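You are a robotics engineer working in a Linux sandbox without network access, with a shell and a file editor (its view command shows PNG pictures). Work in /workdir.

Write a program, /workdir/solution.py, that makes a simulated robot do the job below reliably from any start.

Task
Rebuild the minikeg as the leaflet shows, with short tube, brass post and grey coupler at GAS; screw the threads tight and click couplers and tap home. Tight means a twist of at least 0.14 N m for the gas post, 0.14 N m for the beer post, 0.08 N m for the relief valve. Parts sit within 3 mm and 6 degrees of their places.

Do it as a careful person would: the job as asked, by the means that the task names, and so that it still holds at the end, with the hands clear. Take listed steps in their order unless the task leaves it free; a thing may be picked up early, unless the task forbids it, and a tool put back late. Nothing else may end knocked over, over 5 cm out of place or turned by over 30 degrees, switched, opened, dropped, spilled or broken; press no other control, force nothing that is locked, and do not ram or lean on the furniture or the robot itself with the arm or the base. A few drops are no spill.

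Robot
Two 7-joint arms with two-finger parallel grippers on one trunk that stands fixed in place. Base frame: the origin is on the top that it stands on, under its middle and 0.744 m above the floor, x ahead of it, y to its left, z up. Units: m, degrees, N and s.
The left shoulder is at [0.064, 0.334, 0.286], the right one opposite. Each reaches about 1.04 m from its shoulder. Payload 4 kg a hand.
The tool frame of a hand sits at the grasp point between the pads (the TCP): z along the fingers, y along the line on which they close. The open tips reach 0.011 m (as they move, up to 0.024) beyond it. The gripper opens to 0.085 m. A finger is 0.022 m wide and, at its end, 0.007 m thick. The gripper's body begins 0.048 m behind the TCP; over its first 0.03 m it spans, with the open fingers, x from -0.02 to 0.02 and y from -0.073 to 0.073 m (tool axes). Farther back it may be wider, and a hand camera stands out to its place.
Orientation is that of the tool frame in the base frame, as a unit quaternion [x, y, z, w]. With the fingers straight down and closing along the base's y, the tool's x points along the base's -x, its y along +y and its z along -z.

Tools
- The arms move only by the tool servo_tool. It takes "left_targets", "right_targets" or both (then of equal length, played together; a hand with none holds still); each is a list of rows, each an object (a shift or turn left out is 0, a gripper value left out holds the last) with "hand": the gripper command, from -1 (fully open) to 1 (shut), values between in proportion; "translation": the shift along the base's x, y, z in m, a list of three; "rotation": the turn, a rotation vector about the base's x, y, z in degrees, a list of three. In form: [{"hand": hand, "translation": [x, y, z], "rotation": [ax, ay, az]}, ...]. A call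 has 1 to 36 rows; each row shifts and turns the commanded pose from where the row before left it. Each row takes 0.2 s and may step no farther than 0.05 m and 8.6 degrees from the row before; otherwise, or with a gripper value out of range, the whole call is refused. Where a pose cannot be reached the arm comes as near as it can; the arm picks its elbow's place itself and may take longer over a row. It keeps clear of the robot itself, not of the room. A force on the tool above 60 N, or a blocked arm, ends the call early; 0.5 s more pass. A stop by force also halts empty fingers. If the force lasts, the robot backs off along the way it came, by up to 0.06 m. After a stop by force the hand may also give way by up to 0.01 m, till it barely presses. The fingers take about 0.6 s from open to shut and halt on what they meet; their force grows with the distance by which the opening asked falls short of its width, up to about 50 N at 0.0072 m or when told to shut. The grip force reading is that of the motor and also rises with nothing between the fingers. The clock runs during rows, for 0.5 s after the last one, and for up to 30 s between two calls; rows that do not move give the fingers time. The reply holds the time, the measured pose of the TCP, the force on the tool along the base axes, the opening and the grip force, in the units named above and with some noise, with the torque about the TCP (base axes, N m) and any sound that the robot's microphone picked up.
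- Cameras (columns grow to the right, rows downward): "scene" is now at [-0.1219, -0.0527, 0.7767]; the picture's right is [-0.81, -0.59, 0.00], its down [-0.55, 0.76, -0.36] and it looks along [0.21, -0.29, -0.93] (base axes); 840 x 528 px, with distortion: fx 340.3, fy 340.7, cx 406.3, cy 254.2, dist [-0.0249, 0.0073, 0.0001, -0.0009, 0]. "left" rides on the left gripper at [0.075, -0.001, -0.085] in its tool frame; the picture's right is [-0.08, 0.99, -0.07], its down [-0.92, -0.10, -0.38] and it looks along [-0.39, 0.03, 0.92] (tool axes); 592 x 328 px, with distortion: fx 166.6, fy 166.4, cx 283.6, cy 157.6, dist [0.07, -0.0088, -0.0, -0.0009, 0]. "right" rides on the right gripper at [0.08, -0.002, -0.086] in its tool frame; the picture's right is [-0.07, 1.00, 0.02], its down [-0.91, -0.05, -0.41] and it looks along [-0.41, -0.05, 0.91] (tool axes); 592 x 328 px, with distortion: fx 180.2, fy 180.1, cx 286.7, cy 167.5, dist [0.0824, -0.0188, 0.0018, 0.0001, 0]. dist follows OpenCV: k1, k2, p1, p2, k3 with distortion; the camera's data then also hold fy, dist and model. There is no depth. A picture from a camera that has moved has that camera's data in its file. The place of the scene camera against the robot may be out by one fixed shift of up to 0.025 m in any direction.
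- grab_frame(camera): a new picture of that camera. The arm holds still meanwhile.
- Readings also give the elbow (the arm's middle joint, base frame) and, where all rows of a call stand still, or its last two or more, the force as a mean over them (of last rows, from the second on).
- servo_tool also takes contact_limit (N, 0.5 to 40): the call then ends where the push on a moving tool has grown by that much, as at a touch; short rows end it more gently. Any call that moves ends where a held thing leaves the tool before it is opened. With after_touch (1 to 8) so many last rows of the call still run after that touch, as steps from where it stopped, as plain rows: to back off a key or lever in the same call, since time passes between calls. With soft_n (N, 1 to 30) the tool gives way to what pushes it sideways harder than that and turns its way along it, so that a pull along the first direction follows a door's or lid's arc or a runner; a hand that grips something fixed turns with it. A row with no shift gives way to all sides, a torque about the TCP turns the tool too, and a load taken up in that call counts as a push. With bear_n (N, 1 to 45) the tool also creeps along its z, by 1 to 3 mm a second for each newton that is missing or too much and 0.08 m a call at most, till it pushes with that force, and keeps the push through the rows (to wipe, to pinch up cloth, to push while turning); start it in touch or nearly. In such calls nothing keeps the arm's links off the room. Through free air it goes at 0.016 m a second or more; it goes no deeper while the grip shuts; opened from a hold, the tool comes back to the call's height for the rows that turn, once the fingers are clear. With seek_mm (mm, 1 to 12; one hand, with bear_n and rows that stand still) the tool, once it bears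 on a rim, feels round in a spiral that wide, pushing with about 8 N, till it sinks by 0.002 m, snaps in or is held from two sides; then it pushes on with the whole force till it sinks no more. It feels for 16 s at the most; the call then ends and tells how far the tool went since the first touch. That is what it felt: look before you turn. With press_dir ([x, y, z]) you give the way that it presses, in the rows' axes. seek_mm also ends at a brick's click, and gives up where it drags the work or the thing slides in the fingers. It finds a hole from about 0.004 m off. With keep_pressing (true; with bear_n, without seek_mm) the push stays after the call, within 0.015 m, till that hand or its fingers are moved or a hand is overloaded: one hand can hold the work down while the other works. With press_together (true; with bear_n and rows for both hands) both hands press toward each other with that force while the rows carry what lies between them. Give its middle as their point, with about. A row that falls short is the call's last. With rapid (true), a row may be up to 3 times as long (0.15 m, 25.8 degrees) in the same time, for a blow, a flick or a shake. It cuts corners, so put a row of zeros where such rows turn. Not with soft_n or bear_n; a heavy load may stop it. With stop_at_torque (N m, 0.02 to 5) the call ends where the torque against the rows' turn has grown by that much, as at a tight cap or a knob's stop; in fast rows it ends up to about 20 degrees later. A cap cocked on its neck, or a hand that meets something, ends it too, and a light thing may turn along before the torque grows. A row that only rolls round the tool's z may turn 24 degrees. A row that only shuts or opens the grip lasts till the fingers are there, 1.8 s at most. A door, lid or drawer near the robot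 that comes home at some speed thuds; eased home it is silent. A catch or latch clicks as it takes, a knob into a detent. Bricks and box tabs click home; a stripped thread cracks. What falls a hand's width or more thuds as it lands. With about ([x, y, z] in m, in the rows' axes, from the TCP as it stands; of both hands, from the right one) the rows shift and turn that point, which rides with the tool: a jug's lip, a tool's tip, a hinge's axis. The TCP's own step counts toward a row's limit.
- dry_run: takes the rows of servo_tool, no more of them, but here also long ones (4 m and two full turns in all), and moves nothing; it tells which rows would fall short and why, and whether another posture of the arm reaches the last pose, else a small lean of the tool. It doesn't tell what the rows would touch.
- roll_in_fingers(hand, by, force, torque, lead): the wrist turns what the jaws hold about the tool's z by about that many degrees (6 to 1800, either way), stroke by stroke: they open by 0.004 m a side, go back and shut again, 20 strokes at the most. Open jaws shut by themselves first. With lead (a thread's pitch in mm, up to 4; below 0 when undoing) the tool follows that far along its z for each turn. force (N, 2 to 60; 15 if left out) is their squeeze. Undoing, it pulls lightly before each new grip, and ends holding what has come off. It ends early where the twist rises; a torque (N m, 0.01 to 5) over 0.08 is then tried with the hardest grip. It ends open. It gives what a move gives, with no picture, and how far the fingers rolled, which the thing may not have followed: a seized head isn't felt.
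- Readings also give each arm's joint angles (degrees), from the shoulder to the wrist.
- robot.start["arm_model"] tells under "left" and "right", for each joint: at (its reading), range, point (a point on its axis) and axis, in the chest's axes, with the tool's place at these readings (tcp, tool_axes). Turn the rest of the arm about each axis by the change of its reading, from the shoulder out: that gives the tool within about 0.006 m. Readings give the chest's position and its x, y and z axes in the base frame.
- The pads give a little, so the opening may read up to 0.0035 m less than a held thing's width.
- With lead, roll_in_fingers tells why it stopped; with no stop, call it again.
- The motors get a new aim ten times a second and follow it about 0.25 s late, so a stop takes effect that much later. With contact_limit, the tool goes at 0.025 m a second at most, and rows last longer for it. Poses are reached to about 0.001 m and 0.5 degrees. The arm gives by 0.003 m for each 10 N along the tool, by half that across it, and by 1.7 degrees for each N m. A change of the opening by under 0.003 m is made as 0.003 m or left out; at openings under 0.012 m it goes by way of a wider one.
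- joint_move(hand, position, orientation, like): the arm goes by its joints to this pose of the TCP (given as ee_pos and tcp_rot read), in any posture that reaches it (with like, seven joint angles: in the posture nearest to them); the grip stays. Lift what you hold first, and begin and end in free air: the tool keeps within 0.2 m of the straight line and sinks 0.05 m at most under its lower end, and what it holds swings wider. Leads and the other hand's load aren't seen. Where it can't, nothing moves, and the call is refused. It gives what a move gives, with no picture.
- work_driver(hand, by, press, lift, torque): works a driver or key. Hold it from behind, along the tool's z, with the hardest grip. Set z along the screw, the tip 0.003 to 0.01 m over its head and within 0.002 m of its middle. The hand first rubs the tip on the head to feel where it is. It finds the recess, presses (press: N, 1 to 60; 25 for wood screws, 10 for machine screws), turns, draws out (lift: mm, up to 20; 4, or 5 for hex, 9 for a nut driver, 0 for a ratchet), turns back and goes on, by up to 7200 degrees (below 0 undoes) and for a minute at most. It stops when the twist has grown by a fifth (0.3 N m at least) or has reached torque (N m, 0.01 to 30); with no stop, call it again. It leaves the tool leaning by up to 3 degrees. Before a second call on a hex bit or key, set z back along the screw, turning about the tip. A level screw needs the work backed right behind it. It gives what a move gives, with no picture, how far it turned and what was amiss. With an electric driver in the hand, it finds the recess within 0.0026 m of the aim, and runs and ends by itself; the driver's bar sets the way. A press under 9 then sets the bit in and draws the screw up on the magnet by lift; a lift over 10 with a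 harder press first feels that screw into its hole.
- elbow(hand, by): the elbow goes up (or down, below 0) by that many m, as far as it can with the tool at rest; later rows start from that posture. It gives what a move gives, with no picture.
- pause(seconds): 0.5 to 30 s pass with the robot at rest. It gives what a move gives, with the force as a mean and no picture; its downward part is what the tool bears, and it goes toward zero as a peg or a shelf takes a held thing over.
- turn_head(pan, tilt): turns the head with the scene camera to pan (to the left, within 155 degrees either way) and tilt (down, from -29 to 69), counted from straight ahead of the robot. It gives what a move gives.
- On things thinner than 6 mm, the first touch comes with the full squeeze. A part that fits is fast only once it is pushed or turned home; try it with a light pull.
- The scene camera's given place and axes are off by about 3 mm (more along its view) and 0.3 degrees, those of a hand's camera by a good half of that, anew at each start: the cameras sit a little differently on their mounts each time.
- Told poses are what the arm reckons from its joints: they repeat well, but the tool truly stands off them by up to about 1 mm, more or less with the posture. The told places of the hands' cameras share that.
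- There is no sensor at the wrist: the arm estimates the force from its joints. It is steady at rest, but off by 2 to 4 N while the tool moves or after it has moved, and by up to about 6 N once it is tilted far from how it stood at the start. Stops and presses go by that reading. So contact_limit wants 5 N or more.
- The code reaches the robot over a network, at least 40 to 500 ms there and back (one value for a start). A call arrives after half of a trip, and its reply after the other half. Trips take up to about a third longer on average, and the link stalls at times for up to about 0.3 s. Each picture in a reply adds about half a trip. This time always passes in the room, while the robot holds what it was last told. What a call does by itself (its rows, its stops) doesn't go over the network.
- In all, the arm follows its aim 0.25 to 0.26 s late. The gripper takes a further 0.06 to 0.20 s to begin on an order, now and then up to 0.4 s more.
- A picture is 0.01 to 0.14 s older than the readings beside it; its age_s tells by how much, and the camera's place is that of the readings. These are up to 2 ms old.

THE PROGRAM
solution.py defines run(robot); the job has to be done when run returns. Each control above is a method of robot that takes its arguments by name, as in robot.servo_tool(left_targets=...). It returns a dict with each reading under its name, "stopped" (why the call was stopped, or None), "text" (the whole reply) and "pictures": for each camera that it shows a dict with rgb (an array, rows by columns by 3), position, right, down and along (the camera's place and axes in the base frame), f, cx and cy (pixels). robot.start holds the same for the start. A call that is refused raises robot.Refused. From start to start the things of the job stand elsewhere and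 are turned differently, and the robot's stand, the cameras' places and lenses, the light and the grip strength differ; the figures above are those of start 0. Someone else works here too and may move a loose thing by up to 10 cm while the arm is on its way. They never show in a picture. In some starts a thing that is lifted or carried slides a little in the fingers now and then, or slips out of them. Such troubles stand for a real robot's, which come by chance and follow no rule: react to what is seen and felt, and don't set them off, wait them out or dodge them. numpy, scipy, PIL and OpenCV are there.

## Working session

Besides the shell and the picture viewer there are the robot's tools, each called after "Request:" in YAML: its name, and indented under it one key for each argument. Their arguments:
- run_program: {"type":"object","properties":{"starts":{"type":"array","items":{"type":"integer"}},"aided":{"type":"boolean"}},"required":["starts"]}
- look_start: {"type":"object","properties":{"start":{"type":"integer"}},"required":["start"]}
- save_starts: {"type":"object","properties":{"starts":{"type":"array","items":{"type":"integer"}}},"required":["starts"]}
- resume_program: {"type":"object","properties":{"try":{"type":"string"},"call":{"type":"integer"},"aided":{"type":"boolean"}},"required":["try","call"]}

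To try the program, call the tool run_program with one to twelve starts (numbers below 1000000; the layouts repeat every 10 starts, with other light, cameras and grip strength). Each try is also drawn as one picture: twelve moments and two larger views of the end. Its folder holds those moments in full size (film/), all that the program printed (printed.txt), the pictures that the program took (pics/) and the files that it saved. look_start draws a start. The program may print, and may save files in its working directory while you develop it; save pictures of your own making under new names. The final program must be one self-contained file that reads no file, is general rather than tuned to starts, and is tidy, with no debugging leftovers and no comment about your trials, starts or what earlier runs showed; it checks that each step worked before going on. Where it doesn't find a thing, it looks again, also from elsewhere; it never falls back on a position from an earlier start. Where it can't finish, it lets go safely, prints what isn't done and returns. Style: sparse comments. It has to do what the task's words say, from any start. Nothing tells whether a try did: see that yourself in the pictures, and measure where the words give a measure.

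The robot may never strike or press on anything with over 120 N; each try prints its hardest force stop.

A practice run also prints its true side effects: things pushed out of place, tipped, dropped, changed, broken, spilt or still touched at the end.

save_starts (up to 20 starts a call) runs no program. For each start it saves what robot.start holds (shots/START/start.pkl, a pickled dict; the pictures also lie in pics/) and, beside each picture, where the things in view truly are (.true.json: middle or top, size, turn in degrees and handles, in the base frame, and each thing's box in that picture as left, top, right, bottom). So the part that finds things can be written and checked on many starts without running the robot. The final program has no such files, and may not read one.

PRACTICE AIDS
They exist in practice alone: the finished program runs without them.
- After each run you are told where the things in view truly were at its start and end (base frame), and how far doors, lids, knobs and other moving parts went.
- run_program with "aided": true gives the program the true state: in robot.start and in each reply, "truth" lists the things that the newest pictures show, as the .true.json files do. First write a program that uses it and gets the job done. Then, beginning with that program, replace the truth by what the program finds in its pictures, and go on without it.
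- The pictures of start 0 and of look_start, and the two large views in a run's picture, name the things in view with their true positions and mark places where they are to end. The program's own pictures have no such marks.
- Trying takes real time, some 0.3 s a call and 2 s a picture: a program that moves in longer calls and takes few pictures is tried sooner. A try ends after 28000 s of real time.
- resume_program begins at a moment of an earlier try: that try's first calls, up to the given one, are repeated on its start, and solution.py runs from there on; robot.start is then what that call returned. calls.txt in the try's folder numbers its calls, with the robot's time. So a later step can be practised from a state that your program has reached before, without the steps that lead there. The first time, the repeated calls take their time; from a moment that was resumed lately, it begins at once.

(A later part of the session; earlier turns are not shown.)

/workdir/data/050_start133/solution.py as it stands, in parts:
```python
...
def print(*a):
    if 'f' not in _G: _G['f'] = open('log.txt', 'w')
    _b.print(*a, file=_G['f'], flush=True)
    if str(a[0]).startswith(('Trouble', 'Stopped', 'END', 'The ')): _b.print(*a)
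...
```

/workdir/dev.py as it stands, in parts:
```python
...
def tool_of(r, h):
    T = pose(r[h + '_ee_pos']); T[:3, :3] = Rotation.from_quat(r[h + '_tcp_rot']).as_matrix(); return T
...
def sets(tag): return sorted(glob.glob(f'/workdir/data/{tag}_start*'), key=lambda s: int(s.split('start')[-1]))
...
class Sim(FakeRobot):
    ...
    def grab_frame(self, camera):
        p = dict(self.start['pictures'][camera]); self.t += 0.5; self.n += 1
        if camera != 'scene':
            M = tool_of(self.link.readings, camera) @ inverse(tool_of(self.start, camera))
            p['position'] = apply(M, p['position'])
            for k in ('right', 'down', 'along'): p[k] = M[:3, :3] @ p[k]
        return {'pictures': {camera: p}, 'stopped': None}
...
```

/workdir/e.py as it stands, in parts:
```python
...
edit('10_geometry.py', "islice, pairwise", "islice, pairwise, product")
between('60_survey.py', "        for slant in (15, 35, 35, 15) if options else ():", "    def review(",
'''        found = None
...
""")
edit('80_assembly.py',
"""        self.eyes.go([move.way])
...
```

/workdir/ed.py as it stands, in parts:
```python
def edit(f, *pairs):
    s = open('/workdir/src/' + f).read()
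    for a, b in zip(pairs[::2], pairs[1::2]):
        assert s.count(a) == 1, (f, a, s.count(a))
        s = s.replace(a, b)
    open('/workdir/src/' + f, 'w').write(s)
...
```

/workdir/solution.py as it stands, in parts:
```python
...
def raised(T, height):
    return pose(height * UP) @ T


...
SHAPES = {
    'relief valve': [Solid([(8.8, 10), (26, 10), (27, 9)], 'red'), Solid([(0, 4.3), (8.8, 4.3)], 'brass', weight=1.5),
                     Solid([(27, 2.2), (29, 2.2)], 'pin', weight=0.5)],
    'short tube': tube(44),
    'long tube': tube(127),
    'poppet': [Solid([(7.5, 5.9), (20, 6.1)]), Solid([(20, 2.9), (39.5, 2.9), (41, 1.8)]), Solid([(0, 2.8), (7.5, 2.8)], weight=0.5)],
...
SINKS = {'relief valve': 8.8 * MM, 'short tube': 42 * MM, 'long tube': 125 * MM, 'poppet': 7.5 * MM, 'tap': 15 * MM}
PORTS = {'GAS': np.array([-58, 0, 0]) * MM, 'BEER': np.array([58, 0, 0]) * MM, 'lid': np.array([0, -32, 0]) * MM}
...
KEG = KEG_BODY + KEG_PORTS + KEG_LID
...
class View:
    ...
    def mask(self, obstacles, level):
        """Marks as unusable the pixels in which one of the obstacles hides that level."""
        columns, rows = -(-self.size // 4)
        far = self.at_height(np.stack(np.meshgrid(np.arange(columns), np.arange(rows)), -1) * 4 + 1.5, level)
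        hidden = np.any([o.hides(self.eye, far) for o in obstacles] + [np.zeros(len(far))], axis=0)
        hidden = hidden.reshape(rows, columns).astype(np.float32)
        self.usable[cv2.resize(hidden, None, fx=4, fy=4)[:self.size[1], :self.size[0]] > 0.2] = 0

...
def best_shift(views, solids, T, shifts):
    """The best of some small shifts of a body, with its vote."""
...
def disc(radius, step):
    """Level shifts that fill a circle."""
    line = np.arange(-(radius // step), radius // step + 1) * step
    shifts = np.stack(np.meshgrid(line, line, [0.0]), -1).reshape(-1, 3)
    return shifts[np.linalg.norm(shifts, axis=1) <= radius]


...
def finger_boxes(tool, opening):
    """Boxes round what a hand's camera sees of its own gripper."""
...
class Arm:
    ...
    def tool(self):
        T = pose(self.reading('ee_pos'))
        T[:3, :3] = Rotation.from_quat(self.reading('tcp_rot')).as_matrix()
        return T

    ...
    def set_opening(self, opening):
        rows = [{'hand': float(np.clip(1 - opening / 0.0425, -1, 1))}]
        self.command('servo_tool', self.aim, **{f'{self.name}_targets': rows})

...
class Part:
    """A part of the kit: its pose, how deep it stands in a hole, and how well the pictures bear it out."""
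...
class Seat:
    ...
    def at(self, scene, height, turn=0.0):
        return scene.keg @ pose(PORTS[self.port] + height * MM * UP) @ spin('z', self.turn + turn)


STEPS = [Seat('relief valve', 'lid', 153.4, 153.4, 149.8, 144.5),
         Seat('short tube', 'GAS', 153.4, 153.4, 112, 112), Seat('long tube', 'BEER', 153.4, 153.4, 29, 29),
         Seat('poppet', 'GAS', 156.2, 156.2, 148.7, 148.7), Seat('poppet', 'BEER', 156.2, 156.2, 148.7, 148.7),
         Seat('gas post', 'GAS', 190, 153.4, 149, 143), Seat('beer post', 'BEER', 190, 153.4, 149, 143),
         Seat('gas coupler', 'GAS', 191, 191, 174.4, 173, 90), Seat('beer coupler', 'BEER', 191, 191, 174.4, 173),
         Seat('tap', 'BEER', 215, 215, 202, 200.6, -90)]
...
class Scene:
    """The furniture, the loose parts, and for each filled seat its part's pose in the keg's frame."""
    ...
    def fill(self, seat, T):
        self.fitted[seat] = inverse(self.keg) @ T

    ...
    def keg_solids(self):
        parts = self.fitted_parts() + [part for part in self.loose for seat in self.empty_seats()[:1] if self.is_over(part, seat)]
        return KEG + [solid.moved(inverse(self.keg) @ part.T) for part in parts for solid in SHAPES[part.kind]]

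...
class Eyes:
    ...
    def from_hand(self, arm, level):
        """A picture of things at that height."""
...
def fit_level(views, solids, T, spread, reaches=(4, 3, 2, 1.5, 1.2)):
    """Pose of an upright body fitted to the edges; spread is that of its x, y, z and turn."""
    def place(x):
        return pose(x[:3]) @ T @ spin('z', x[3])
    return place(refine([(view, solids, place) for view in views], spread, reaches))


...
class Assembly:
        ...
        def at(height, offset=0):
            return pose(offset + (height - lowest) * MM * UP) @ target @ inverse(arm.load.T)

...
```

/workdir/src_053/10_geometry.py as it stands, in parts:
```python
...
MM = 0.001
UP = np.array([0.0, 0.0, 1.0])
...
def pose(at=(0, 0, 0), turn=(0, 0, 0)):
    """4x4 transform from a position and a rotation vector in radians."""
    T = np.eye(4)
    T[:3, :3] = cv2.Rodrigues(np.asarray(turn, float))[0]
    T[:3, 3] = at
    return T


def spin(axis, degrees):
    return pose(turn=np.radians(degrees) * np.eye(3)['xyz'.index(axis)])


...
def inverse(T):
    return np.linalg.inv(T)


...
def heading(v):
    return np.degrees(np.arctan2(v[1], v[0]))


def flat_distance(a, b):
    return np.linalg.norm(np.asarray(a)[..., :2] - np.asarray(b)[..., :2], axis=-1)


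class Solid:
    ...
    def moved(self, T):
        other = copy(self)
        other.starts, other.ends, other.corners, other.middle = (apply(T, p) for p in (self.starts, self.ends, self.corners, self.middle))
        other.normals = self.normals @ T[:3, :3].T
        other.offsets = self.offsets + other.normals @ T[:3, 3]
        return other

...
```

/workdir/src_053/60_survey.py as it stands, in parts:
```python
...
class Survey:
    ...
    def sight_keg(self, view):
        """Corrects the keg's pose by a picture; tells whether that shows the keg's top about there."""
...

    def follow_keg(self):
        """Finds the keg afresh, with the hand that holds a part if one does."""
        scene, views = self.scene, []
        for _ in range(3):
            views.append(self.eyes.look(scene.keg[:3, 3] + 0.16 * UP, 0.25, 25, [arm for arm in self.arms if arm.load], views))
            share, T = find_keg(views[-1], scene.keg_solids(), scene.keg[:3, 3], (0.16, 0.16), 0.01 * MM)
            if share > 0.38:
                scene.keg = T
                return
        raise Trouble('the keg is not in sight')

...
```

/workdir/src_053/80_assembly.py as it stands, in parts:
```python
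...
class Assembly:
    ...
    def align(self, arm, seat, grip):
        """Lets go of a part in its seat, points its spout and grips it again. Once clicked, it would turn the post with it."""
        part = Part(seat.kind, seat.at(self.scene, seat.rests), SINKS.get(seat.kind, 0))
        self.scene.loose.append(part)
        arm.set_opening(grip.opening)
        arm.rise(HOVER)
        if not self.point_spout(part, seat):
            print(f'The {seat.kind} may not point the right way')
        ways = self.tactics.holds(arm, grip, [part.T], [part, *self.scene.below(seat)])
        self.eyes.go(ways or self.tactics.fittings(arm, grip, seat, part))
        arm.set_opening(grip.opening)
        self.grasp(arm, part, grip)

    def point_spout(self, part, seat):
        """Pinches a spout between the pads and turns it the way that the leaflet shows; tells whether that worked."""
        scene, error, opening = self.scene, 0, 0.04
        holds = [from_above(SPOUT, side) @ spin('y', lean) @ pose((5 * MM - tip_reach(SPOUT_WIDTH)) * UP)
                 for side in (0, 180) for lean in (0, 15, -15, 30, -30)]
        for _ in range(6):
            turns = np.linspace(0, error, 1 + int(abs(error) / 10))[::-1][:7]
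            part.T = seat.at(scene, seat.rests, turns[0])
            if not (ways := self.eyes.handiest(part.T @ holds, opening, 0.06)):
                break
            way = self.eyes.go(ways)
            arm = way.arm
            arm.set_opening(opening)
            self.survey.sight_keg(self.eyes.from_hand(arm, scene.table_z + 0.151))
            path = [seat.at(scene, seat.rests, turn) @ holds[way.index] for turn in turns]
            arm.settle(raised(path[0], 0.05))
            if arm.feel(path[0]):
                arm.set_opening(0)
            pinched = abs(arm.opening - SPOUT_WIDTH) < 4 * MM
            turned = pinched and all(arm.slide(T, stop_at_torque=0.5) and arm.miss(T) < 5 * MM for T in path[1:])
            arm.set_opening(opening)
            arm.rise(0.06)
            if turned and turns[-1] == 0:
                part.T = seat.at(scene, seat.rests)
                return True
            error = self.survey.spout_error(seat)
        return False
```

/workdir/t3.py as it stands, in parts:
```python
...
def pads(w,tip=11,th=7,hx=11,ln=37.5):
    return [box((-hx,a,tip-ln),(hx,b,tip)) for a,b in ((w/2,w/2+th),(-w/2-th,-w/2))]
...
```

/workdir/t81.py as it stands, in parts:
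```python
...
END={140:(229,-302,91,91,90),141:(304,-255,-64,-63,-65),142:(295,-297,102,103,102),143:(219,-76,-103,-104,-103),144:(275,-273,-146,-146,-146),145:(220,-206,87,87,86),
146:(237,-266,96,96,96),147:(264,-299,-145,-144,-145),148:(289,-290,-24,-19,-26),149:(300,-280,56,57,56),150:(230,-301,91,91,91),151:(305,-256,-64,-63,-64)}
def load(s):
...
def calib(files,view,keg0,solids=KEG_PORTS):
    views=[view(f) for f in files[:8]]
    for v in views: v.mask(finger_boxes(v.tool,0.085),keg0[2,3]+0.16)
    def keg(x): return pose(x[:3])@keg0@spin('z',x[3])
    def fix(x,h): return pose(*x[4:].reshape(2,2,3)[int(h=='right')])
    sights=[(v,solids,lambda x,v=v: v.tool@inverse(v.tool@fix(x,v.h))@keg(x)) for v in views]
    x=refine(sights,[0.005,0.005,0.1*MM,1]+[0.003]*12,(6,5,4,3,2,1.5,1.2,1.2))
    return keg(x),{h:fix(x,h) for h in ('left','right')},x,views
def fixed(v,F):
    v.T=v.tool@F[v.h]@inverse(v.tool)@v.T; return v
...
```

```bash
cd /workdir && cp solution.py final_053.py; cat exp_stop.py | tail -60; sed -n 1,60p src/10_geometry.py; python3 - <<'E'
from t81 import *
s=148
files,view,keg0=load(s)
K,F,x,views=calib(files,view,keg0)
E=pose([END[s][0]*MM,END[s][1]*MM,keg0[2,3]])@spin('z',END[s][2])
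for f in files:
    n=int(os.path.basename(f).split('_')[0])
    if n in (567,608,609,628,651,798,817,842):
        v=fixed(view(f),F); v.mask(finger_boxes(v.tool,0.04),0.15)
        sol=KEG+[q.moved(pose(PORTS[p]+0.143*UP)) for p,k in (('GAS','gas post'),('BEER','beer post')) for q in SHAPES[k][1:]]
        T=fit_level([v],KEG,E,[2*MM,2*MM,0.01*MM,0.5],(3,2,1.5,1.2)); d=inverse(E)@T
        t=inverse(E)@v.tool
        print(n,d[:2,3]*1000,round(heading(d[:3,0]),2),'tool',t[:3,3]*1000,round(heading(t[:3,0]),1),t[:3,2])
E
```

```text
import numpy as np
from scipy.spatial.transform import Rotation
def run(robot):
    S={'r':robot.start}
    h=min(('left','right'), key=lambda h: S['r'][h+'_ee_pos'][2])
    def servo(rows): S['r']=robot.servo_tool(**{h+'_targets':rows})
    def truth(): return {x['name']:x for c in ('scene',h) for x in robot.grab_frame(camera=c)['truth']}
    def hd():
        R=Rotation.from_quat(S['r'][h+'_tcp_rot']).as_matrix(); return np.degrees(np.arctan2(R[1,0],R[0,0]))
    for name,dz in (('beer post',0.007),('gas post',0.007),('relief valve',0.021)):
        servo([{'translation':[0,0,0.02]}]*3); T=truth()
        d=np.array(T[name]['centre'])+[0,0,dz+0.06]-S['r'][h+'_ee_pos']; a=(T[name]['yaw']-hd())%60-30
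        servo([{'translation':(d/5).tolist(),'rotation':[0,0,a/5]}]*5); servo([{'translation':[0,0,-0.01]}]*6)
        out=[T[name]['yaw']-T['party minikeg']['yaw']]; servo([{'hand':1}])
        for k in range(6):
            servo([{'rotation':[0,0,-2]}]); T=truth(); out.append((T[name]['yaw']-T['party minikeg']['yaw'], S['r'][h+'_ft_torque'][2]))
        print(name, *out); servo([{'hand':1-40/42.5}])
    servo([{'translation':[0,0,0.02]}]*3)
"""Rebuilds the minikeg: relief valve, dip tubes, poppets, posts, couplers and tap."""
from collections import Counter
from contextlib import suppress
from copy import copy
from dataclasses import dataclass, replace
from functools import cached_property
from itertools import islice, pairwise, product

import cv2
import numpy as np
from scipy.sparse.csgraph import dijkstra
from scipy.spatial.transform import Rotation

MM = 0.001
UP = np.array([0.0, 0.0, 1.0])


class Trouble(Exception):
    """A step did not work out, but may be tried again."""


class Refusal(Trouble):
    """The robot would not run a call."""


class Impasse(Exception):
    """The job cannot go on."""


# ---------------------------------------------------------------- geometry

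def unit(v):
    v = np.asarray(v, float)
    return v / np.linalg.norm(v, axis=-1, keepdims=True)


def pose(at=(0, 0, 0), turn=(0, 0, 0)):
    """4x4 transform from a position and a rotation vector in radians."""
    T = np.eye(4)
    T[:3, :3] = cv2.Rodrigues(np.asarray(turn, float))[0]
    T[:3, 3] = at
    return T


def spin(axis, degrees):
    return pose(turn=np.radians(degrees) * np.eye(3)['xyz'.index(axis)])


def raised(T, height):
    return pose(height * UP) @ T


def apply(T, points):
    return np.asarray(points, float) @ T[:3, :3].T + T[:3, 3]


def inverse(T):
    return np.linalg.inv(T)


567 [ 0.47 -0.28] -0.07 tool [ 57.52  -0.89 246.05] -0.5 [-0. -0. -1.]
608 [-0.95 -0.41] 0.05 tool [-58.54  -0.31 260.14] 90.0 [ 0. -0. -1.]
609 [-1.07 -0.31] 0.04 tool [-58.47  -0.28 260.25] 90.0 [ 0. -0. -1.]
628 [-1.5  -0.05] 0.05 tool [-59.08  29.73 285.54] 90.0 [-0. -0. -1.]
651 [-1.75 -0.  ] -0.01 tool [-59.97  -1.13 284.01] 90.1 [-0.  0. -1.]
798 [-0.32  0.  ] 0.19 tool [ 56.83  -0.19 290.29] 89.8 [ 0. -0. -1.]
817 [-0.91 -1.38] 0.01 tool [ 57.08 -32.35 312.53] 89.9 [-0. -0. -1.]
842 [-0.11 -0.17] 0.14 tool [ 56.79  -1.26 316.6 ] 89.9 [-0. -0. -1.]
```

```bash
cd /workdir && cat > exp_pinch.py <<'E'
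import numpy as np
from scipy.spatial.transform import Rotation
def run(robot):
    S={'r':robot.start}; h='right'
    S['aim']=np.array(S['r'][h+'_ee_pos'])
    def servo(rows): S['r']=robot.servo_tool(**{h+'_targets':rows})
    def go(p,step=0.01):
        d=np.array(p)-S['aim']; n=max(1,int(np.ceil(np.linalg.norm(d)/step))); servo([{'translation':(d/n).tolist()}]*n); S['aim']=np.array(p)
    def jaw(w): servo([{'hand':1-w/42.5}])
    def truth(): return {x['name']:x for c in (h,) for x in robot.grab_frame(camera=c)['truth']}
    T=truth(); print(T['gas post'],T['gas coupler'],T['party minikeg'])
    yaw=np.radians(T['party minikeg']['yaw']); X=np.array([np.cos(yaw),np.sin(yaw),0]); Y=np.array([-X[1],X[0],0]); Z=np.array([0,0,1.])
    P=np.array(T['gas post']['centre']); P[2]=T['party minikeg']['foot_top_z'][0]
    def note(tag):
        r=S['r']; d=(np.array(r[h+'_ee_pos'])-S['aim'])*1000; T=truth(); f=np.array(r[h+'_ft_force'])
        R=Rotation.from_quat(r[h+'_tcp_rot']).as_matrix()
        k=T.get('party minikeg',{}); c=T.get('gas coupler',{})
        print(f'{tag:10s} defl {d@X:.1f} {d@Y:.1f} {d[2]:.1f} F {f@X:.1f} {f@Y:.1f} {f[2]:.1f} w {r[h+"_gripper_width"]*1000:.1f} hand {np.degrees(np.arctan2(R[1,0],R[0,0]))-90:.1f} coupler',c.get('yaw'),c.get('tilt'),'keg',k.get('yaw'),k.get('centre'))
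    note('start')
    for off in (-2.5,0,2.5,-1.2):
        print('offset',off)
        p=P+off*0.001*X+0.031*Y+(0.1744+0.030-0.005+0.0244)*Z
        go(p+0.05*Z); go(p); jaw(0); note('pinched'); jaw(40); note('released'); go(p+0.05*Z,0.02)
        p=P+off*0.001*X+(0.1744+0.024-0.010+0.0238)*Z
        go(p+0.05*Z); jaw(43); go(p); jaw(0); note('gripped'); jaw(43); note('let go'); go(p+0.05*Z,0.02)
E
cp exp_pinch.py solution.py
```

```text
(no output)
```

Request:
resume_program:
  try: "054_start148"
  call: 568
  aided: true

```text
start 148: the program ran to its end; ended at 1360 s after 62 calls; force stops 0; side effects: none; picture: runs/056_start148/film.png
truly, at the start (base frame, m): party minikeg middle [0.29, -0.29, 0.075], turned -22.0 degrees; poppet middle [0.336, -0.583, 0.018], turned 178.0 degrees; long dip tube middle [0.226, -0.065, 0.065], turned -52.0 degrees; poppet middle [0.223, -0.003, 0.051], turned 152.0 degrees; gas post middle [0.465, -0.489, 0.01], turned -64.0 degrees; gas coupler middle [0.392, -0.602, 0.01], turned 79.0 degrees; beer post middle [0.373, -0.003, 0.01], turned -40.0 degrees; beer coupler middle [0.354, 0.113, 0.013], turned -35.0 degrees; relief valve middle [0.465, -0.605, 0.007], turned -47.0 degrees; keg tap middle [0.239, 0.06, 0.059], turned 94.0 degrees; low oak block middle [0.26, -0.588, 0.007], turned 85.0 degrees; high oak block middle [0.223, -0.003, 0.017], turned 94.0 degrees
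truly, at the end (base frame, m): party minikeg middle [0.289, -0.29, 0.075], turned -24.0 degrees; poppet middle [0.342, -0.313, 0.167], turned -172.0 degrees; gas post middle [0.236, -0.267, 0.165], turned 82.0 degrees; gas coupler middle [0.239, -0.258, 0.193], turned -21.0 degrees; beer post middle [0.342, -0.314, 0.165], turned 127.0 degrees; beer coupler middle [0.354, 0.113, 0.013], turned -35.0 degrees; relief valve middle [0.276, -0.32, 0.157], turned -76.0 degrees; keg tap middle [0.239, 0.06, 0.059], turned 94.0 degrees; high oak block middle [0.223, -0.003, 0.017], turned 94.0 degrees; low oak block middle [0.26, -0.588, 0.007], turned 85.0 degrees; leaflet middle [0.05, -0.617, 0.13], turned 94.0 degrees
{'name': 'gas post', 'centre': [0.236, -0.267, 0.165], 'size': [0.026, 0.03, 0.048], 'yaw': 82.0, 'tilt': 0, 'foot_top_z': [0.141, 0.189]} {'name': 'gas coupler', 'centre': [0.24, -0.258, 0.193], 'size': [0.033, 0.052, 0.042], 'yaw': -26.0, 'tilt': 0, 'foot_top_z': [0.172, 0.214]} {'name': 'party minikeg', 'centre': [0.289, -0.29, 0.075], 'size': [0.192, 0.192, 0.155], 'yaw': -24.0, 'tilt': 0, 'foot_top_z': [-0.003, 0.153]}
start      defl 0.0 0.0 0.0 F -0.1 -0.9 -1.5 w 39.7 hand -23.9 coupler -26.0 0 keg -24.0 [0.289, -0.29, 0.075]
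offset -2.5
pinched    defl 0.7 -0.1 1.0 F -0.7 -2.6 3.3 w 8.0 hand -23.8 coupler -23.0 2 keg -24.0 [0.289, -0.29, 0.075]
released   defl 0.2 -0.4 0.8 F -2.2 -3.3 3.0 w 40.3 hand -24.3 coupler -19.0 0 keg -24.0 [0.289, -0.29, 0.075]
gripped    defl 1.8 -0.2 1.2 F 0.6 0.1 0.3 w 28.8 hand -24.3 coupler -18.0 1 keg -24.0 [0.289, -0.29, 0.075]
let go     defl 0.2 -0.7 1.2 F -1.5 0.5 0.0 w 43.7 hand -23.8 coupler -20.0 0 keg -24.0 [0.289, -0.29, 0.075]
offset 0
pinched    defl -0.3 -0.6 0.7 F 0.3 -1.4 1.4 w 8.0 hand -23.9 coupler -24.0 0 keg -24.0 [0.289, -0.29, 0.075]
released   defl -0.3 -0.6 0.6 F 0.3 -1.4 1.4 w 40.3 hand -23.9 coupler -24.0 0 keg -24.0 [0.289, -0.29, 0.075]
gripped    defl -0.1 -1.2 0.6 F 0.6 0.3 -0.3 w 28.8 hand -23.9 coupler -24.0 0 keg -24.0 [0.289, -0.29, 0.075]
let go     defl -0.1 -1.2 0.6 F 0.6 0.4 -0.4 w 42.8 hand -23.9 coupler -24.0 0 keg -24.0 [0.289, -0.29, 0.075]
offset 2.5
pinched    defl -0.7 -0.7 1.3 F -0.7 -0.3 1.3 w 8.0 hand -24.1 coupler -24.0 3 keg -24.0 [0.289, -0.29, 0.075]
released   defl -0.7 -0.7 1.2 F -0.1 -0.5 1.1 w 40.3 hand -24.1 coupler -31.0 0 keg -24.0 [0.289, -0.29, 0.075]
gripped    defl -1.5 -1.3 1.4 F -3.0 -1.0 2.1 w 28.8 hand -24.1 coupler -31.0 1 keg -24.0 [0.289, -0.29, 0.075]
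let go     defl -0.7 -0.8 1.2 F 0.1 -1.5 0.7 w 43.7 hand -24.1 coupler -32.0 0 keg -24.0 [0.289, -0.29, 0.075]
offset -1.2
pinched    defl -0.1 -0.4 1.4 F -0.1 0.6 1.5 w 8.0 hand -24.0 coupler -23.0 1 keg -24.0 [0.289, -0.29, 0.075]
released   defl -0.4 -0.8 1.3 F -1.6 0.3 1.2 w 40.3 hand -24.0 coupler -21.0 0 keg -24.0 [0.289, -0.29, 0.075]
gripped    defl 0.1 -0.8 1.3 F -0.2 -0.2 1.0 w 28.8 hand -24.0 coupler -20.0 1 keg -24.0 [0.289, -0.29, 0.075]
let go     defl -0.6 -1.3 1.5 F -2.6 -1.0 1.0 w 42.8 hand -24.0 coupler -21.0 0 keg -24.0 [0.289, -0.29, 0.075]
```

```bash
cd /workdir && cp final_053.py solution.py; python3 - <<'E'
from t81 import *
s=148
files,view,keg0=load(s)
for dz in (-1,0,1):
  k0=raised(keg0,dz*MM)
  K,F,x,views=calib(files,view,k0)
  E=pose([END[s][0]*MM,END[s][1]*MM,k0[2,3]])@spin('z',END[s][2])
  sc=Scene(); sc.keg=E; sc.table_z=k0[2,3]
  for seat in STEPS[:7]:
    turn={'gas post':82+24,'beer post':127+24}.get(seat.kind,0)
    sc.fill(seat,seat.at(sc,seat.home,turn+30))
  print('dz',dz,x[10:]*1000)
  for f in files:
    n=int(os.path.basename(f).split('_')[0])
    if n in (567,609,628,651):
        v=fixed(view(f),F); v.mask(finger_boxes(v.tool,0.04),0.15)
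        if n==628: sc.loose.append(Part('gas coupler',STEPS[7].at(sc,174.4)))
        solids=sc.keg_solids()
        rough=best_shift([v],solids,sc.keg,disc(5*MM,MM))[1]
        T=fit_level([v],solids,rough,[2*MM,2*MM,0.01*MM,0.5],(3,2,1.5,1.2)); d=inverse(E)@T
        print(n,d[:2,3]*1000,round(heading(d[:3,0]),2))
E
```

```text
dz -1 [ 0.7   1.47  3.08 -2.   -1.23 -1.  ]
567 [ 0.68 -0.1 ] -0.12
609 [-0.85 -0.17] -0.02
628 [-1.18 -0.12] 0.24
651 [-1.02 -0.02] -0.23
dz 0 [ 0.46  1.32  2.11 -1.98 -1.04 -0.88]
567 [0.5  0.08] -0.12
609 [-1.04 -0.4 ] -0.02
628 [-1.34 -0.31] 0.23
651 [-1.19 -0.23] -0.23
dz 1 [ 0.28  1.2   1.02 -1.97 -0.8  -0.79]
567 [0.37 0.22] -0.12
609 [-1.11 -0.61] -0.03
628 [-1.44 -0.47] 0.24
651 [-1.28 -0.41] -0.22
```

```bash
cd /workdir && cmp solution.py final_053.py && diff -rq src src_053; cat ed.py; sed -n 60,90p src/10_geometry.py; grep -n "def is_over" -A8 src/50_scene.py; cat calls.py; sed -n 1,60p src/log.py
```

```text
def edit(f, *pairs):
    s = open('/workdir/src/' + f).read()
    for a, b in zip(pairs[::2], pairs[1::2]):
        assert s.count(a) == 1, (f, a, s.count(a))
        s = s.replace(a, b)
    open('/workdir/src/' + f, 'w').write(s)
def between(f, a, b, new):
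    s = open('/workdir/src/' + f).read()
    i = s.index(a); j = s.index(b, i + 1) if b else len(s)
    open('/workdir/src/' + f, 'w').write(s[:i] + new + s[j:])

def turn_between(A, B):
    """Rotation vector that takes the orientation of A to that of B."""
    return Rotation.from_matrix(B[:3, :3] @ A[:3, :3].T).as_rotvec()


def degrees_between(a, b):
    return np.degrees(np.arccos(np.clip(np.dot(unit(a), unit(b)), -1, 1)))


def angle_about(axis, a, b):
    """Radians from a to b round an axis that is square to both."""
    return np.arctan2((np.cross(a, b) * axis).sum(-1), (a * b).sum(-1))


def heading(v):
    return np.degrees(np.arctan2(v[1], v[0]))


def flat_distance(a, b):
    return np.linalg.norm(np.asarray(a)[..., :2] - np.asarray(b)[..., :2], axis=-1)


class Solid:
    """Convex body turned from a profile of (height, radius) pairs in mm."""

    def __init__(self, profile, paint='steel', sides=28, place=np.eye(4), stretch=(1, 1), weight=1.0):
        height, radius = np.array(profile, float).T * MM
        angle = (np.arange(sides) + 0.5) * 2 * np.pi / sides
        radius = radius / np.cos(np.pi / sides) ** (1 if sides < 8 else 0.5)
        ring = np.stack([np.outer(radius, np.cos(angle)) * stretch[0], np.outer(radius, np.sin(angle)) * stretch[1],
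99:    def is_over(self, part, seat):
100-        return flat_distance(part.middle, seat.at(self, 0)[:3, 3]) < 0.01
101-
102-    def fitted_parts(self, skip=()):
103-        return [Part(seat.kind, self.keg @ T) for seat, T in self.fitted.items() if seat not in skip]
104-
105-    def keg_solids(self):
106-        parts = self.fitted_parts() + [part for part in self.loose for seat in self.empty_seats()[:1] if self.is_over(part, seat)]
107-        return KEG + [solid.moved(inverse(self.keg) @ part.T) for part in parts for solid in SHAPES[part.kind]]
import pickle, sys, numpy as np
np.set_printoptions(precision=1, suppress=True, linewidth=220)
rec = pickle.load(open(f'data/{sys.argv[1]}/rec.pkl', 'rb'))
for n, c, a, tag, r in rec['calls']:
    if any(int(s.split('-')[0]) <= n <= int(s.split('-')[-1]) for s in sys.argv[2:]):
        h = a.get('hand') or a.get('camera') or ('left' if 'left_targets' in a else 'right'); rows = a.get(h + '_targets', [])
        if h + '_ee_pos' not in r: print(n, c); continue
        sh = sum((np.array(w.get('translation', [0, 0, 0.])) for w in rows), np.zeros(3)) * 1000
        print(n, c[:5], h[0], len(rows), sh, {k: v for k, v in a.items() if k in ('contact_limit', 'bear_n', 'by')} or '', 'hand' if rows and 'hand' in rows[0] else '', 't', r['clock'], np.array(r[h + '_ee_pos']) * 1000, 'F', np.array(r[h + '_ft_force']), 'Tq', np.array(r[h + '_ft_torque']) * 100, 'w %.1f' % (r[h + '_gripper_width'] * 1000), r.get('heard') or '', (r['stopped'] or '')[:50])


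import pickle, time as _time, traceback as _tb
np.set_printoptions(precision=1, suppress=True, linewidth=200)
REC = dict(pics=[], tag=[], calls=[], n=0)
NAMES = {'short dip tube': 'short tube', 'long dip tube': 'long tube', 'keg tap': 'tap'}
_G = {}
import builtins as _b
def print(*a):
    if 'f' not in _G: _G['f'] = open('log.txt', 'w')
    _b.print(*a, file=_G['f'], flush=True)
    if str(a[0]).startswith(('Trouble', 'Stopped', 'END', 'The ')): _b.print(*a)
_call = Link.call
def _logged(self, control, **a):
    REC['n'] += 1; _G['link'] = self
    if self.readings['clock'] > _G.get('cap', 4500): raise SystemError('dev time cap')
    reply = _call(self, control, **a)
    REC['calls'].append((REC['n'], control, a, '/'.join(REC['tag']), {k: v for k, v in reply.items() if k not in ('pictures', 'text')}))
    if control == 'grab_frame':
        e = _G['eyes']; sc = e.scene
        REC['pics'].append(dict(camera=a['camera'], n=REC['n'], tag='/'.join(REC['tag']), truth=reply.get('truth'), read={k: v for k, v in self.readings.items() if k.endswith(('ee_pos', 'tcp_rot', 'width', 'angles', 'clock'))},
            load={m.name: m.load and dict(vars(m.load)) for m in e.arms}, fix={m.name: m.camera_fix for m in e.arms}, scene=(sc.table_z, sc.table, sc.leaflet, None if sc.keg is None else sc.keg.copy()),
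            blocks=[(b.T, b.half) for b in sc.blocks], loose=[(p.kind, p.T, p.buried) for p in sc.loose], fitted=[(STEPS.index(s), T) for s, T in sc.fitted.items()]))
        for m in e.arms:
            if m.load and m.name == a['camera'] and reply.get('truth'): print('      load truth', m.load.kind, 'pic', len(REC['pics']), 'open %.1f' % (m.opening * 1000), _against(m.load.kind, m.tool @ m.load.T, m.tool))
    extra = [l for l in reply.get('text', '').split('\n') if l and not l.startswith(('clock', 'left_', 'right_', 'chest ', 'head pan', 'left joints allow', 'right joints allow', 'stops so far', 'strokes'))]
    if control == 'roll_in_fingers':
        m = _G['eyes'].arms[a['hand'] == 'right']; _G['rolled'] = _G.get('rolled', 0) + reply.get('fingers rolled', 0)
        extra = [] if len(extra) == 1 and _G['rolled'] > 130 else extra + [f"sum {_G['rolled']} q7 {np.degrees(m.joints[6]):.0f} open {m.opening * 1000:.1f} at {m.tool[:3, 3] * 1000} F {m.reading('ft_force')}"]
    if extra and control != 'grab_frame': print('      [%d %s]' % (REC['n'], control), ' | '.join(extra)[:400])
    return reply
Link.call = _logged
def _against(kind, T, frame=np.eye(4)):
    ts = [t for t in _G['link'].readings.get('truth') or [] if NAMES.get(t['name'], t['name']) == kind]
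    if not ts: return ''
    c = apply(T, [{'gas coupler': 0.0095, 'tap': 0.02}.get(kind, 0), 0, LENGTH[kind] / 2]); t = min(ts, key=lambda t: np.linalg.norm(t['centre'] - c))
    yaw = ' yaw %.0f' % ((t['yaw'] - 90 - heading(T[:3, 0]) + 180) % 360 - 180) if kind in SPOUTED and T[2, 2] > .9 else ''
    return f"true-mine {frame[:3, :3].T @ (t['centre'] - c) * 1000} tilt {t['tilt']}/{degrees_between(T[:3, 2], UP):.0f}{yaw}"
def _wrap(cls, name, before=None, after=None):
    f = getattr(cls, name, None)
    if f is None: return
    def g(self, *a, **k):
        REC['tag'].append(name)
        if before: print('  ' * (len(REC['tag']) - 1) + f"{name} t={_G['link'].readings['clock']:.0f} n={REC['n']} pic={len(REC['pics'])}", before(self, *a))
        try: r = f(self, *a, **k)
        finally: REC['tag'].pop()
        if after: print('  ' * (len(REC['tag']) + 1) + name + ' ->', after(self, r, *a))
        return r
    setattr(cls, name, g)
_init = Eyes.__init__
def _eyes(self, link, *a): _G['eyes'] = self; _G['link'] = link; REC['start'] = dict(link.robot.start); _init(self, link, *a)
Eyes.__init__ = _eyes
def _part(p): return f"{p.kind} {p.middle * 1000} tilt {degrees_between(p.T[:3, 2], UP):.0f} share {p.share:.2f} ev {p.evidence:.0f} {_against(p.kind, p.T)}"
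def _ex0(s, site, kinds): _G['known'] = list(s.scene.loose); return f'{site.spot * 1000} {site.depth:.3f} promise {site.promise:.2f}'
def _delta(A, B): return f"{(B - A)[:3, 3] * 1000} {np.degrees(turn_between(A, B))}"
def _keg(s, T):
    t = [t for t in _G['link'].readings.get('truth') or [] if t['name'] == 'party minikeg']
    return f"{T[:3, 3] * 1000} {heading(T[:3, 0]):.1f} " + (f"true {t[0]['centre'][:2]} {t[0]['foot_top_z'][0]} {t[0]['yaw']}" if t else '')
def _c0(s, arm, part): _G['T'] = part.middle; return ''
def _s0(s, *a): _G['rolled'] = 0; return ''
```

```bash
cd /workdir && cat > t82.py <<'E'
from dev import *
for run in sets('050')+sets('024')+sets('020'):
    if not os.path.exists(run+'/rec.pkl'): continue
    rec=pickle.load(open(run+'/rec.pkl','rb')); C=rec['calls']
    for i in range(1,len(C)):
        key='align' if '050' in run else 'press'
        if key in C[i][3] and key not in C[i-1][3]:
            a=C[i][2]; h='left' if 'left_targets' in a else 'right'
            T=tool_of(C[i-1][4],h)
            posts=[t for c in C[i:i+40] for t in c[4].get('truth') or [] if 'post' in t['name'] and flat_distance(t['centre'],T[:3,3])<0.01]
            if not posts: continue
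            P=np.array(posts[0]['centre']); d=T[:3,:3].T@(T[:3,3]-P)*1000
            out=f'{run[-11:]} {C[i][0]} {h} {posts[0]["name"]} felt along {d[0]:.1f} across {d[1]:.1f}'
            if '050' in run:
              for j in range(i,i+60):
                c=C[j]
                if 'align' not in c[3]: break
                for g in ('left','right'):
                    rows=c[2].get(g+'_targets')
                    if rows and rows[0].get('hand')==1 and 0.005<c[4][g+'_gripper_width']<0.011:
                        Q=tool_of(C[j+1][4],g); e=Q[:3,:3].T@(Q[:3,3]-P)*1000; out+=f' | pinch {g} {e[1]:.1f} turn {heading(Q[:3,0])-heading(T[:3,0]):.0f}'
            print(out)
E
python3 t82.py
```

```text
050_start40 607 right gas post felt along 1.0 across -0.1 | pinch right -0.6 turn -14
050_start40 743 right beer post felt along -0.3 across -0.9 | pinch right -1.2 turn 14
050_start41 585 right gas post felt along 0.8 across 0.0 | pinch right 0.1 turn 20
050_start41 702 right beer post felt along -0.7 across 0.5 | pinch right 0.7 turn -20
050_start42 619 right gas post felt along 0.4 across -0.7 | pinch right 0.6 turn 169 | pinch right 0.3 turn 106 | pinch right -0.2 turn 41
050_start42 793 right beer post felt along -0.2 across 0.3 | pinch right -0.1 turn -0
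050_start44 535 right gas post felt along -0.1 across 0.3 | pinch right 0.2 turn 0
050_start44 666 right beer post felt along -0.1 across -0.8 | pinch right -0.2 turn -10 | pinch right -0.1 turn 109 | pinch right -0.8 turn 45
050_start45 586 right gas post felt along 0.1 across 0.6 | pinch right 0.6 turn -33
050_start45 708 right beer post felt along -0.7 across -1.1 | pinch right -1.0 turn 33
50_start133 817 left gas post felt along 0.6 across 0.4 | pinch left -0.0 turn 0
50_start133 937 right beer post felt along 0.5 across 0.8 | pinch right 1.1 turn 0
024_start41 626 right gas post felt along -0.2 across -0.4
024_start41 698 right beer post felt along 0.9 across 0.2
024_start41 737 right beer post felt along -0.3 across -1.0
024_start45 597 left gas post felt along 0.3 across -0.6
024_start45 689 right beer post felt along -0.2 across 0.1
024_start45 730 right beer post felt along -0.6 across -0.4
024_start47 600 right gas post felt along -0.9 across 0.5
024_start47 672 right beer post felt along 2.3 across 0.4
024_start47 712 right beer post felt along 1.7 across 0.5
024_start48 545 right gas post felt along 0.3 across 1.2
024_start48 667 right beer post felt along -0.5 across -0.6
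024_start48 704 right beer post felt along -0.1 across -0.6
024_start49 574 right gas post felt along 1.0 across 0.0
024_start49 668 right beer post felt along 0.4 across 0.2
024_start49 708 right beer post felt along 0.2 across -0.3
020_start40 616 right gas post felt along 0.6 across 0.0
020_start40 736 right beer post felt along 0.2 across -0.4
020_start40 778 right beer post felt along 0.6 across -0.4
020_start44 587 right gas post felt along 0.3 across -1.0
020_start44 716 right beer post felt along -0.4 across -0.4
020_start44 753 right beer post felt along 0.8 across 0.2
020_start46 638 right gas post felt along 1.0 across 0.0
020_start46 737 right beer post felt along 0.0 across -0.5
020_start46 774 right beer post felt along 0.4 across 0.1
```

```bash
cd /workdir && python3 - <<'E'
from ed import *
edit('60_survey.py', '''    def follow_keg(self):''', '''    def feel_keg(self, arm, seat):
        """Corrects the keg's pose by a hand that grips a part in its seat: the port lies midway between the pads."""
        across = arm.tool[:3, 1] * [1, 1, 0]
        self.scene.keg = pose(across * (across @ (arm.tool - seat.at(self.scene, 0))[:3, 3])) @ self.scene.keg

    def follow_keg(self):''')
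edit('80_assembly.py', '''        part = Part(seat.kind, seat.at(self.scene, seat.rests), SINKS.get(seat.kind, 0))
''', '''        self.survey.feel_keg(arm, seat)
        part = Part(seat.kind, seat.at(self.scene, seat.rests), SINKS.get(seat.kind, 0))
''', '''            arm.set_opening(opening)
            self.survey.sight_keg(self.eyes.from_hand(arm, scene.table_z + 0.151))
''', '''            arm.set_opening(opening)
''')
E
./mk.sh && cp -r src src_057 && diff final_053.py solution.py
```

```text
2445 solution.py
1773a1774,1778
>     def feel_keg(self, arm, seat):
>         """Corrects the keg's pose by a hand that grips a part in its seat: the port lies midway between the pads."""
>         across = arm.tool[:3, 1] * [1, 1, 0]
>         self.scene.keg = pose(across * (across @ (arm.tool - seat.at(self.scene, 0))[:3, 3])) @ self.scene.keg
> 
2384a2390
>         self.survey.feel_keg(arm, seat)
2409d2414
<             self.survey.sight_keg(self.eyes.from_hand(arm, scene.table_z + 0.151))
```

Request:
run_program:
  starts: [148,152,153,154,155,156]

```text
start 148: the program ran to its end; ended at 1601 s after 773 calls; force stops 0; side effects: none; picture: runs/057_start148/film.png
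truly, at the start (base frame, m): party minikeg middle [0.29, -0.29, 0.075], turned -22.0 degrees; poppet middle [0.336, -0.583, 0.018], turned 178.0 degrees; long dip tube middle [0.226, -0.065, 0.065], turned -52.0 degrees; poppet middle [0.223, -0.003, 0.051], turned 152.0 degrees; gas post middle [0.465, -0.489, 0.01], turned -64.0 degrees; gas coupler middle [0.392, -0.602, 0.01], turned 79.0 degrees; beer post middle [0.373, -0.003, 0.01], turned -40.0 degrees; beer coupler middle [0.354, 0.113, 0.013], turned -35.0 degrees; relief valve middle [0.465, -0.605, 0.007], turned -47.0 degrees; keg tap middle [0.239, 0.06, 0.059], turned 94.0 degrees; low oak block middle [0.26, -0.588, 0.007], turned 85.0 degrees; high oak block middle [0.223, -0.003, 0.017], turned 94.0 degrees
truly, at the end (base frame, m): party minikeg middle [0.29, -0.292, 0.075], turned -24.0 degrees; gas post middle [0.237, -0.268, 0.165], turned 82.0 degrees; gas coupler middle [0.241, -0.259, 0.192], turned -23.0 degrees; beer post middle [0.343, -0.316, 0.165], turned 66.0 degrees; beer coupler middle [0.343, -0.316, 0.192], turned 118.0 degrees; relief valve middle [0.277, -0.321, 0.157], turned -15.0 degrees; keg tap middle [0.335, -0.334, 0.234], turned -24.0 degrees; leaflet middle [0.05, -0.617, 0.13], turned 94.0 degrees; low oak block middle [0.255, -0.588, 0.007], turned 85.0 degrees
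Trouble with the long tube: it has slipped out of the hand
Trouble with the poppet: it has slipped out of the hand

start 152: the program ran to its end; ended at 1640 s after 775 calls; force stops 0; side effects: none; picture: runs/057_start152/film.png
truly, at the start (base frame, m): party minikeg middle [0.292, -0.299, 0.073], turned 107.0 degrees; short dip tube middle [0.278, -0.547, 0.018], turned -153.0 degrees; poppet middle [0.222, -0.738, 0.016], turned -128.0 degrees; long dip tube middle [0.192, -0.117, 0.063], turned 99.0 degrees; poppet middle [0.162, -0.062, 0.049], turned -154.0 degrees; gas post middle [0.308, -0.474, 0.009], turned 142.0 degrees; gas coupler middle [0.354, -0.558, 0.008], turned -134.0 degrees; beer post middle [0.311, -0.028, 0.009], turned -65.0 degrees; beer coupler middle [0.303, 0.054, 0.011], turned 33.0 degrees; relief valve middle [0.143, -0.46, 0.006], turned 125.0 degrees; keg tap middle [0.15, 0.002, 0.057], turned 119.0 degrees; low oak block middle [0.148, -0.623, 0.026], turned 59.0 degrees
truly, at the end (base frame, m): party minikeg middle [0.293, -0.297, 0.073], turned 104.0 degrees; poppet middle [0.279, -0.241, 0.165], turned -110.0 degrees; poppet middle [0.307, -0.353, 0.165], turned -164.0 degrees; gas post middle [0.307, -0.353, 0.163], turned -14.0 degrees; gas coupler middle [0.298, -0.356, 0.19], turned 105.0 degrees; beer post middle [0.279, -0.241, 0.163], turned 15.0 degrees; beer coupler middle [0.279, -0.241, 0.19], turned -41.0 degrees; relief valve middle [0.324, -0.289, 0.155], turned -131.0 degrees; keg tap middle [0.298, -0.236, 0.232], turned 104.0 degrees; low oak block middle [0.148, -0.623, 0.026], turned 59.0 degrees; leaflet middle [-0.075, -0.602, 0.128], turned 94.0 degrees
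Trouble with the relief valve: it has slipped out of the hand
Trouble with the long tube: it has slipped out of the hand

start 153: the program ran to its end; ended at 1490 s after 649 calls; force stops 0; side effects: none; picture: runs/057_start153/film.png
truly, at the start (base frame, m): party minikeg middle [0.22, -0.076, 0.077], turned -103.0 degrees; short dip tube middle [0.138, 0.267, 0.021], turned -143.0 degrees; poppet middle [0.162, 0.225, 0.005], turned 93.0 degrees; long dip tube middle [0.221, -0.327, 0.067], turned -170.0 degrees; poppet middle [0.251, -0.381, 0.053], turned 23.0 degrees; gas post middle [0.034, 0.098, 0.012], turned -1.0 degrees; gas coupler middle [0.012, 0.212, 0.012], turned -31.0 degrees; beer post middle [0.007, -0.158, 0.012], turned -6.0 degrees; beer coupler middle [0.133, -0.262, 0.015], turned -6.0 degrees; relief valve middle [0.189, 0.086, 0.009], turned -126.0 degrees; keg tap middle [0.263, -0.445, 0.061], turned -61.0 degrees; leaflet middle [0.487, 0.192, 0.132], turned -90.0 degrees; high oak block middle [0.251, -0.381, 0.019], turned -61.0 degrees
truly, at the end (base frame, m): party minikeg middle [0.219, -0.076, 0.077], turned -103.0 degrees; poppet middle [0.206, -0.131, 0.169], turned 62.0 degrees; long dip tube middle [0.206, -0.132, 0.092], turned -108.0 degrees; gas post middle [0.232, -0.019, 0.166], turned 138.0 degrees; gas coupler middle [0.012, 0.212, 0.012], turned -31.0 degrees; beer post middle [0.0, -0.214, 0.012], turned -15.0 degrees; beer coupler middle [0.133, -0.262, 0.015], turned -6.0 degrees; relief valve middle [0.188, -0.068, 0.159], turned -128.0 degrees; keg tap middle [0.263, -0.445, 0.061], turned -61.0 degrees; high oak block middle [0.251, -0.381, 0.019], turned -61.0 degrees
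Trouble with the beer post: no way to pick it up
Trouble with the beer post: no way to pick it up
Trouble with the beer post: no way to pick it up
Trouble with the beer post: no way to pick it up
Trouble with the beer post: no way to pick it up
Trouble with the beer post: no way to pick it up
Trouble with the beer post: no way to pick it up
Stopped: the beer post could not be fitted. Not fitted: beer post (BEER), gas coupler (GAS), beer coupler (BEER), tap (BEER)

start 154: the program ran to its end; ended at 1595 s after 755 calls; force stops 0; side effects: none; picture: runs/057_start154/film.png
truly, at the start (base frame, m): party minikeg middle [0.276, -0.274, 0.073], turned -146.0 degrees; short dip tube middle [0.043, -0.439, 0.018], turned 72.0 degrees; poppet middle [0.407, -0.655, 0.016], turned 46.0 degrees; long dip tube middle [0.224, -0.08, 0.063], turned -140.0 degrees; poppet middle [0.214, -0.019, 0.049], turned -127.0 degrees; gas post middle [0.334, -0.049, 0.009], turned 22.0 degrees; gas coupler middle [0.288, -0.459, 0.009], turned -175.0 degrees; beer post middle [0.403, -0.465, 0.009], turned -64.0 degrees; beer coupler middle [0.182, 0.114, 0.011], turned 117.0 degrees; relief valve middle [0.441, -0.543, 0.006], turned -101.0 degrees; keg tap middle [0.225, 0.045, 0.057], turned 99.0 degrees; low oak block middle [0.212, -0.61, 0.006], turned 147.0 degrees; high oak block middle [0.214, -0.019, 0.016], turned 99.0 degrees
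truly, at the end (base frame, m): party minikeg middle [0.276, -0.274, 0.073], turned -147.0 degrees; poppet middle [0.226, -0.305, 0.165], turned 142.0 degrees; long dip tube middle [0.227, -0.305, 0.088], turned -150.0 degrees; gas post middle [0.325, -0.242, 0.163], turned -87.0 degrees; gas coupler middle [0.33, -0.251, 0.19], turned -147.0 degrees; beer post middle [0.227, -0.305, 0.163], turned 124.0 degrees; beer coupler middle [0.227, -0.305, 0.19], turned 2.0 degrees; relief valve middle [0.259, -0.247, 0.155], turned -4.0 degrees; keg tap middle [0.216, -0.288, 0.233], turned -147.0 degrees; low oak block middle [0.212, -0.61, 0.006], turned 147.0 degrees; leaflet middle [-0.03, -0.689, 0.128], turned 87.0 degrees

start 155: the program ran to its end; ended at 1704 s after 808 calls; force stops 0; side effects: none; picture: runs/057_start155/film.png
truly, at the start (base frame, m): party minikeg middle [0.219, -0.206, 0.076], turned 87.0 degrees; short dip tube middle [0.299, -0.376, 0.02], turned 5.0 degrees; poppet middle [0.181, -0.62, 0.018], turned -155.0 degrees; long dip tube middle [0.171, 0.007, 0.065], turned 41.0 degrees; poppet middle [0.198, 0.063, 0.051], turned 38.0 degrees; gas post middle [0.364, 0.074, 0.011], turned 61.0 degrees; gas coupler middle [0.364, -0.454, 0.011], turned -118.0 degrees; beer post middle [0.385, -0.076, 0.011], turned 95.0 degrees; beer coupler middle [0.397, -0.319, 0.014], turned -111.0 degrees; relief valve middle [0.243, -0.364, 0.008], turned 58.0 degrees; keg tap middle [0.242, 0.111, 0.059], turned 65.0 degrees; low oak block middle [0.096, -0.485, 0.008], turned 41.0 degrees
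truly, at the end (base frame, m): party minikeg middle [0.222, -0.205, 0.076], turned 83.0 degrees; short dip tube middle [0.215, -0.263, 0.132], turned 68.0 degrees; gas post middle [0.215, -0.262, 0.165], turned -126.0 degrees; gas coupler middle [0.205, -0.261, 0.192], turned 83.0 degrees; beer post middle [0.229, -0.147, 0.165], turned 100.0 degrees; beer coupler middle [0.229, -0.147, 0.192], turned 101.0 degrees; relief valve middle [0.253, -0.209, 0.158], turned 0.0 degrees; keg tap middle [0.248, -0.15, 0.235], turned 83.0 degrees; low oak block middle [0.096, -0.485, 0.008], turned 41.0 degrees
Trouble with the beer coupler: it has slipped out of the hand

start 156: the program ran to its end; ended at 1650 s after 776 calls; force stops 0; side effects: none; picture: runs/057_start156/film.png
truly, at the start (base frame, m): party minikeg middle [0.236, -0.266, 0.073], turned 98.0 degrees; short dip tube middle [0.326, -0.634, 0.017], turned 37.0 degrees; poppet middle [0.448, -0.34, 0.016], turned -17.0 degrees; long dip tube middle [0.171, -0.073, 0.063], turned 169.0 degrees; poppet middle [0.207, -0.022, 0.049], turned -140.0 degrees; gas post middle [0.329, -0.144, 0.008], turned -35.0 degrees; gas coupler middle [0.337, -0.425, 0.008], turned 16.0 degrees; beer post middle [0.418, 0.005, 0.008], turned -36.0 degrees; beer coupler middle [0.368, -0.556, 0.011], turned 72.0 degrees; relief valve middle [0.364, -0.503, 0.005], turned -27.0 degrees; keg tap middle [0.259, 0.017, 0.057], turned 55.0 degrees; low oak block middle [0.254, -0.574, 0.005], turned 87.0 degrees; high oak block middle [0.207, -0.022, 0.015], turned 55.0 degrees
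truly, at the end (base frame, m): party minikeg middle [0.238, -0.266, 0.073], turned 94.0 degrees; poppet middle [0.233, -0.208, 0.165], turned 6.0 degrees; poppet middle [0.243, -0.323, 0.165], turned 106.0 degrees; gas post middle [0.242, -0.324, 0.163], turned 111.0 degrees; gas coupler middle [0.233, -0.325, 0.19], turned 95.0 degrees; beer post middle [0.233, -0.208, 0.163], turned 6.0 degrees; beer coupler middle [0.233, -0.208, 0.19], turned 117.0 degrees; relief valve middle [0.27, -0.264, 0.155], turned 66.0 degrees; keg tap middle [0.253, -0.207, 0.232], turned 94.0 degrees; low oak block middle [0.254, -0.574, 0.005], turned 87.0 degrees; leaflet middle [-0.052, -0.628, 0.128], turned 90.0 degrees
Trouble with the gas post: the fingers did not close on it
```

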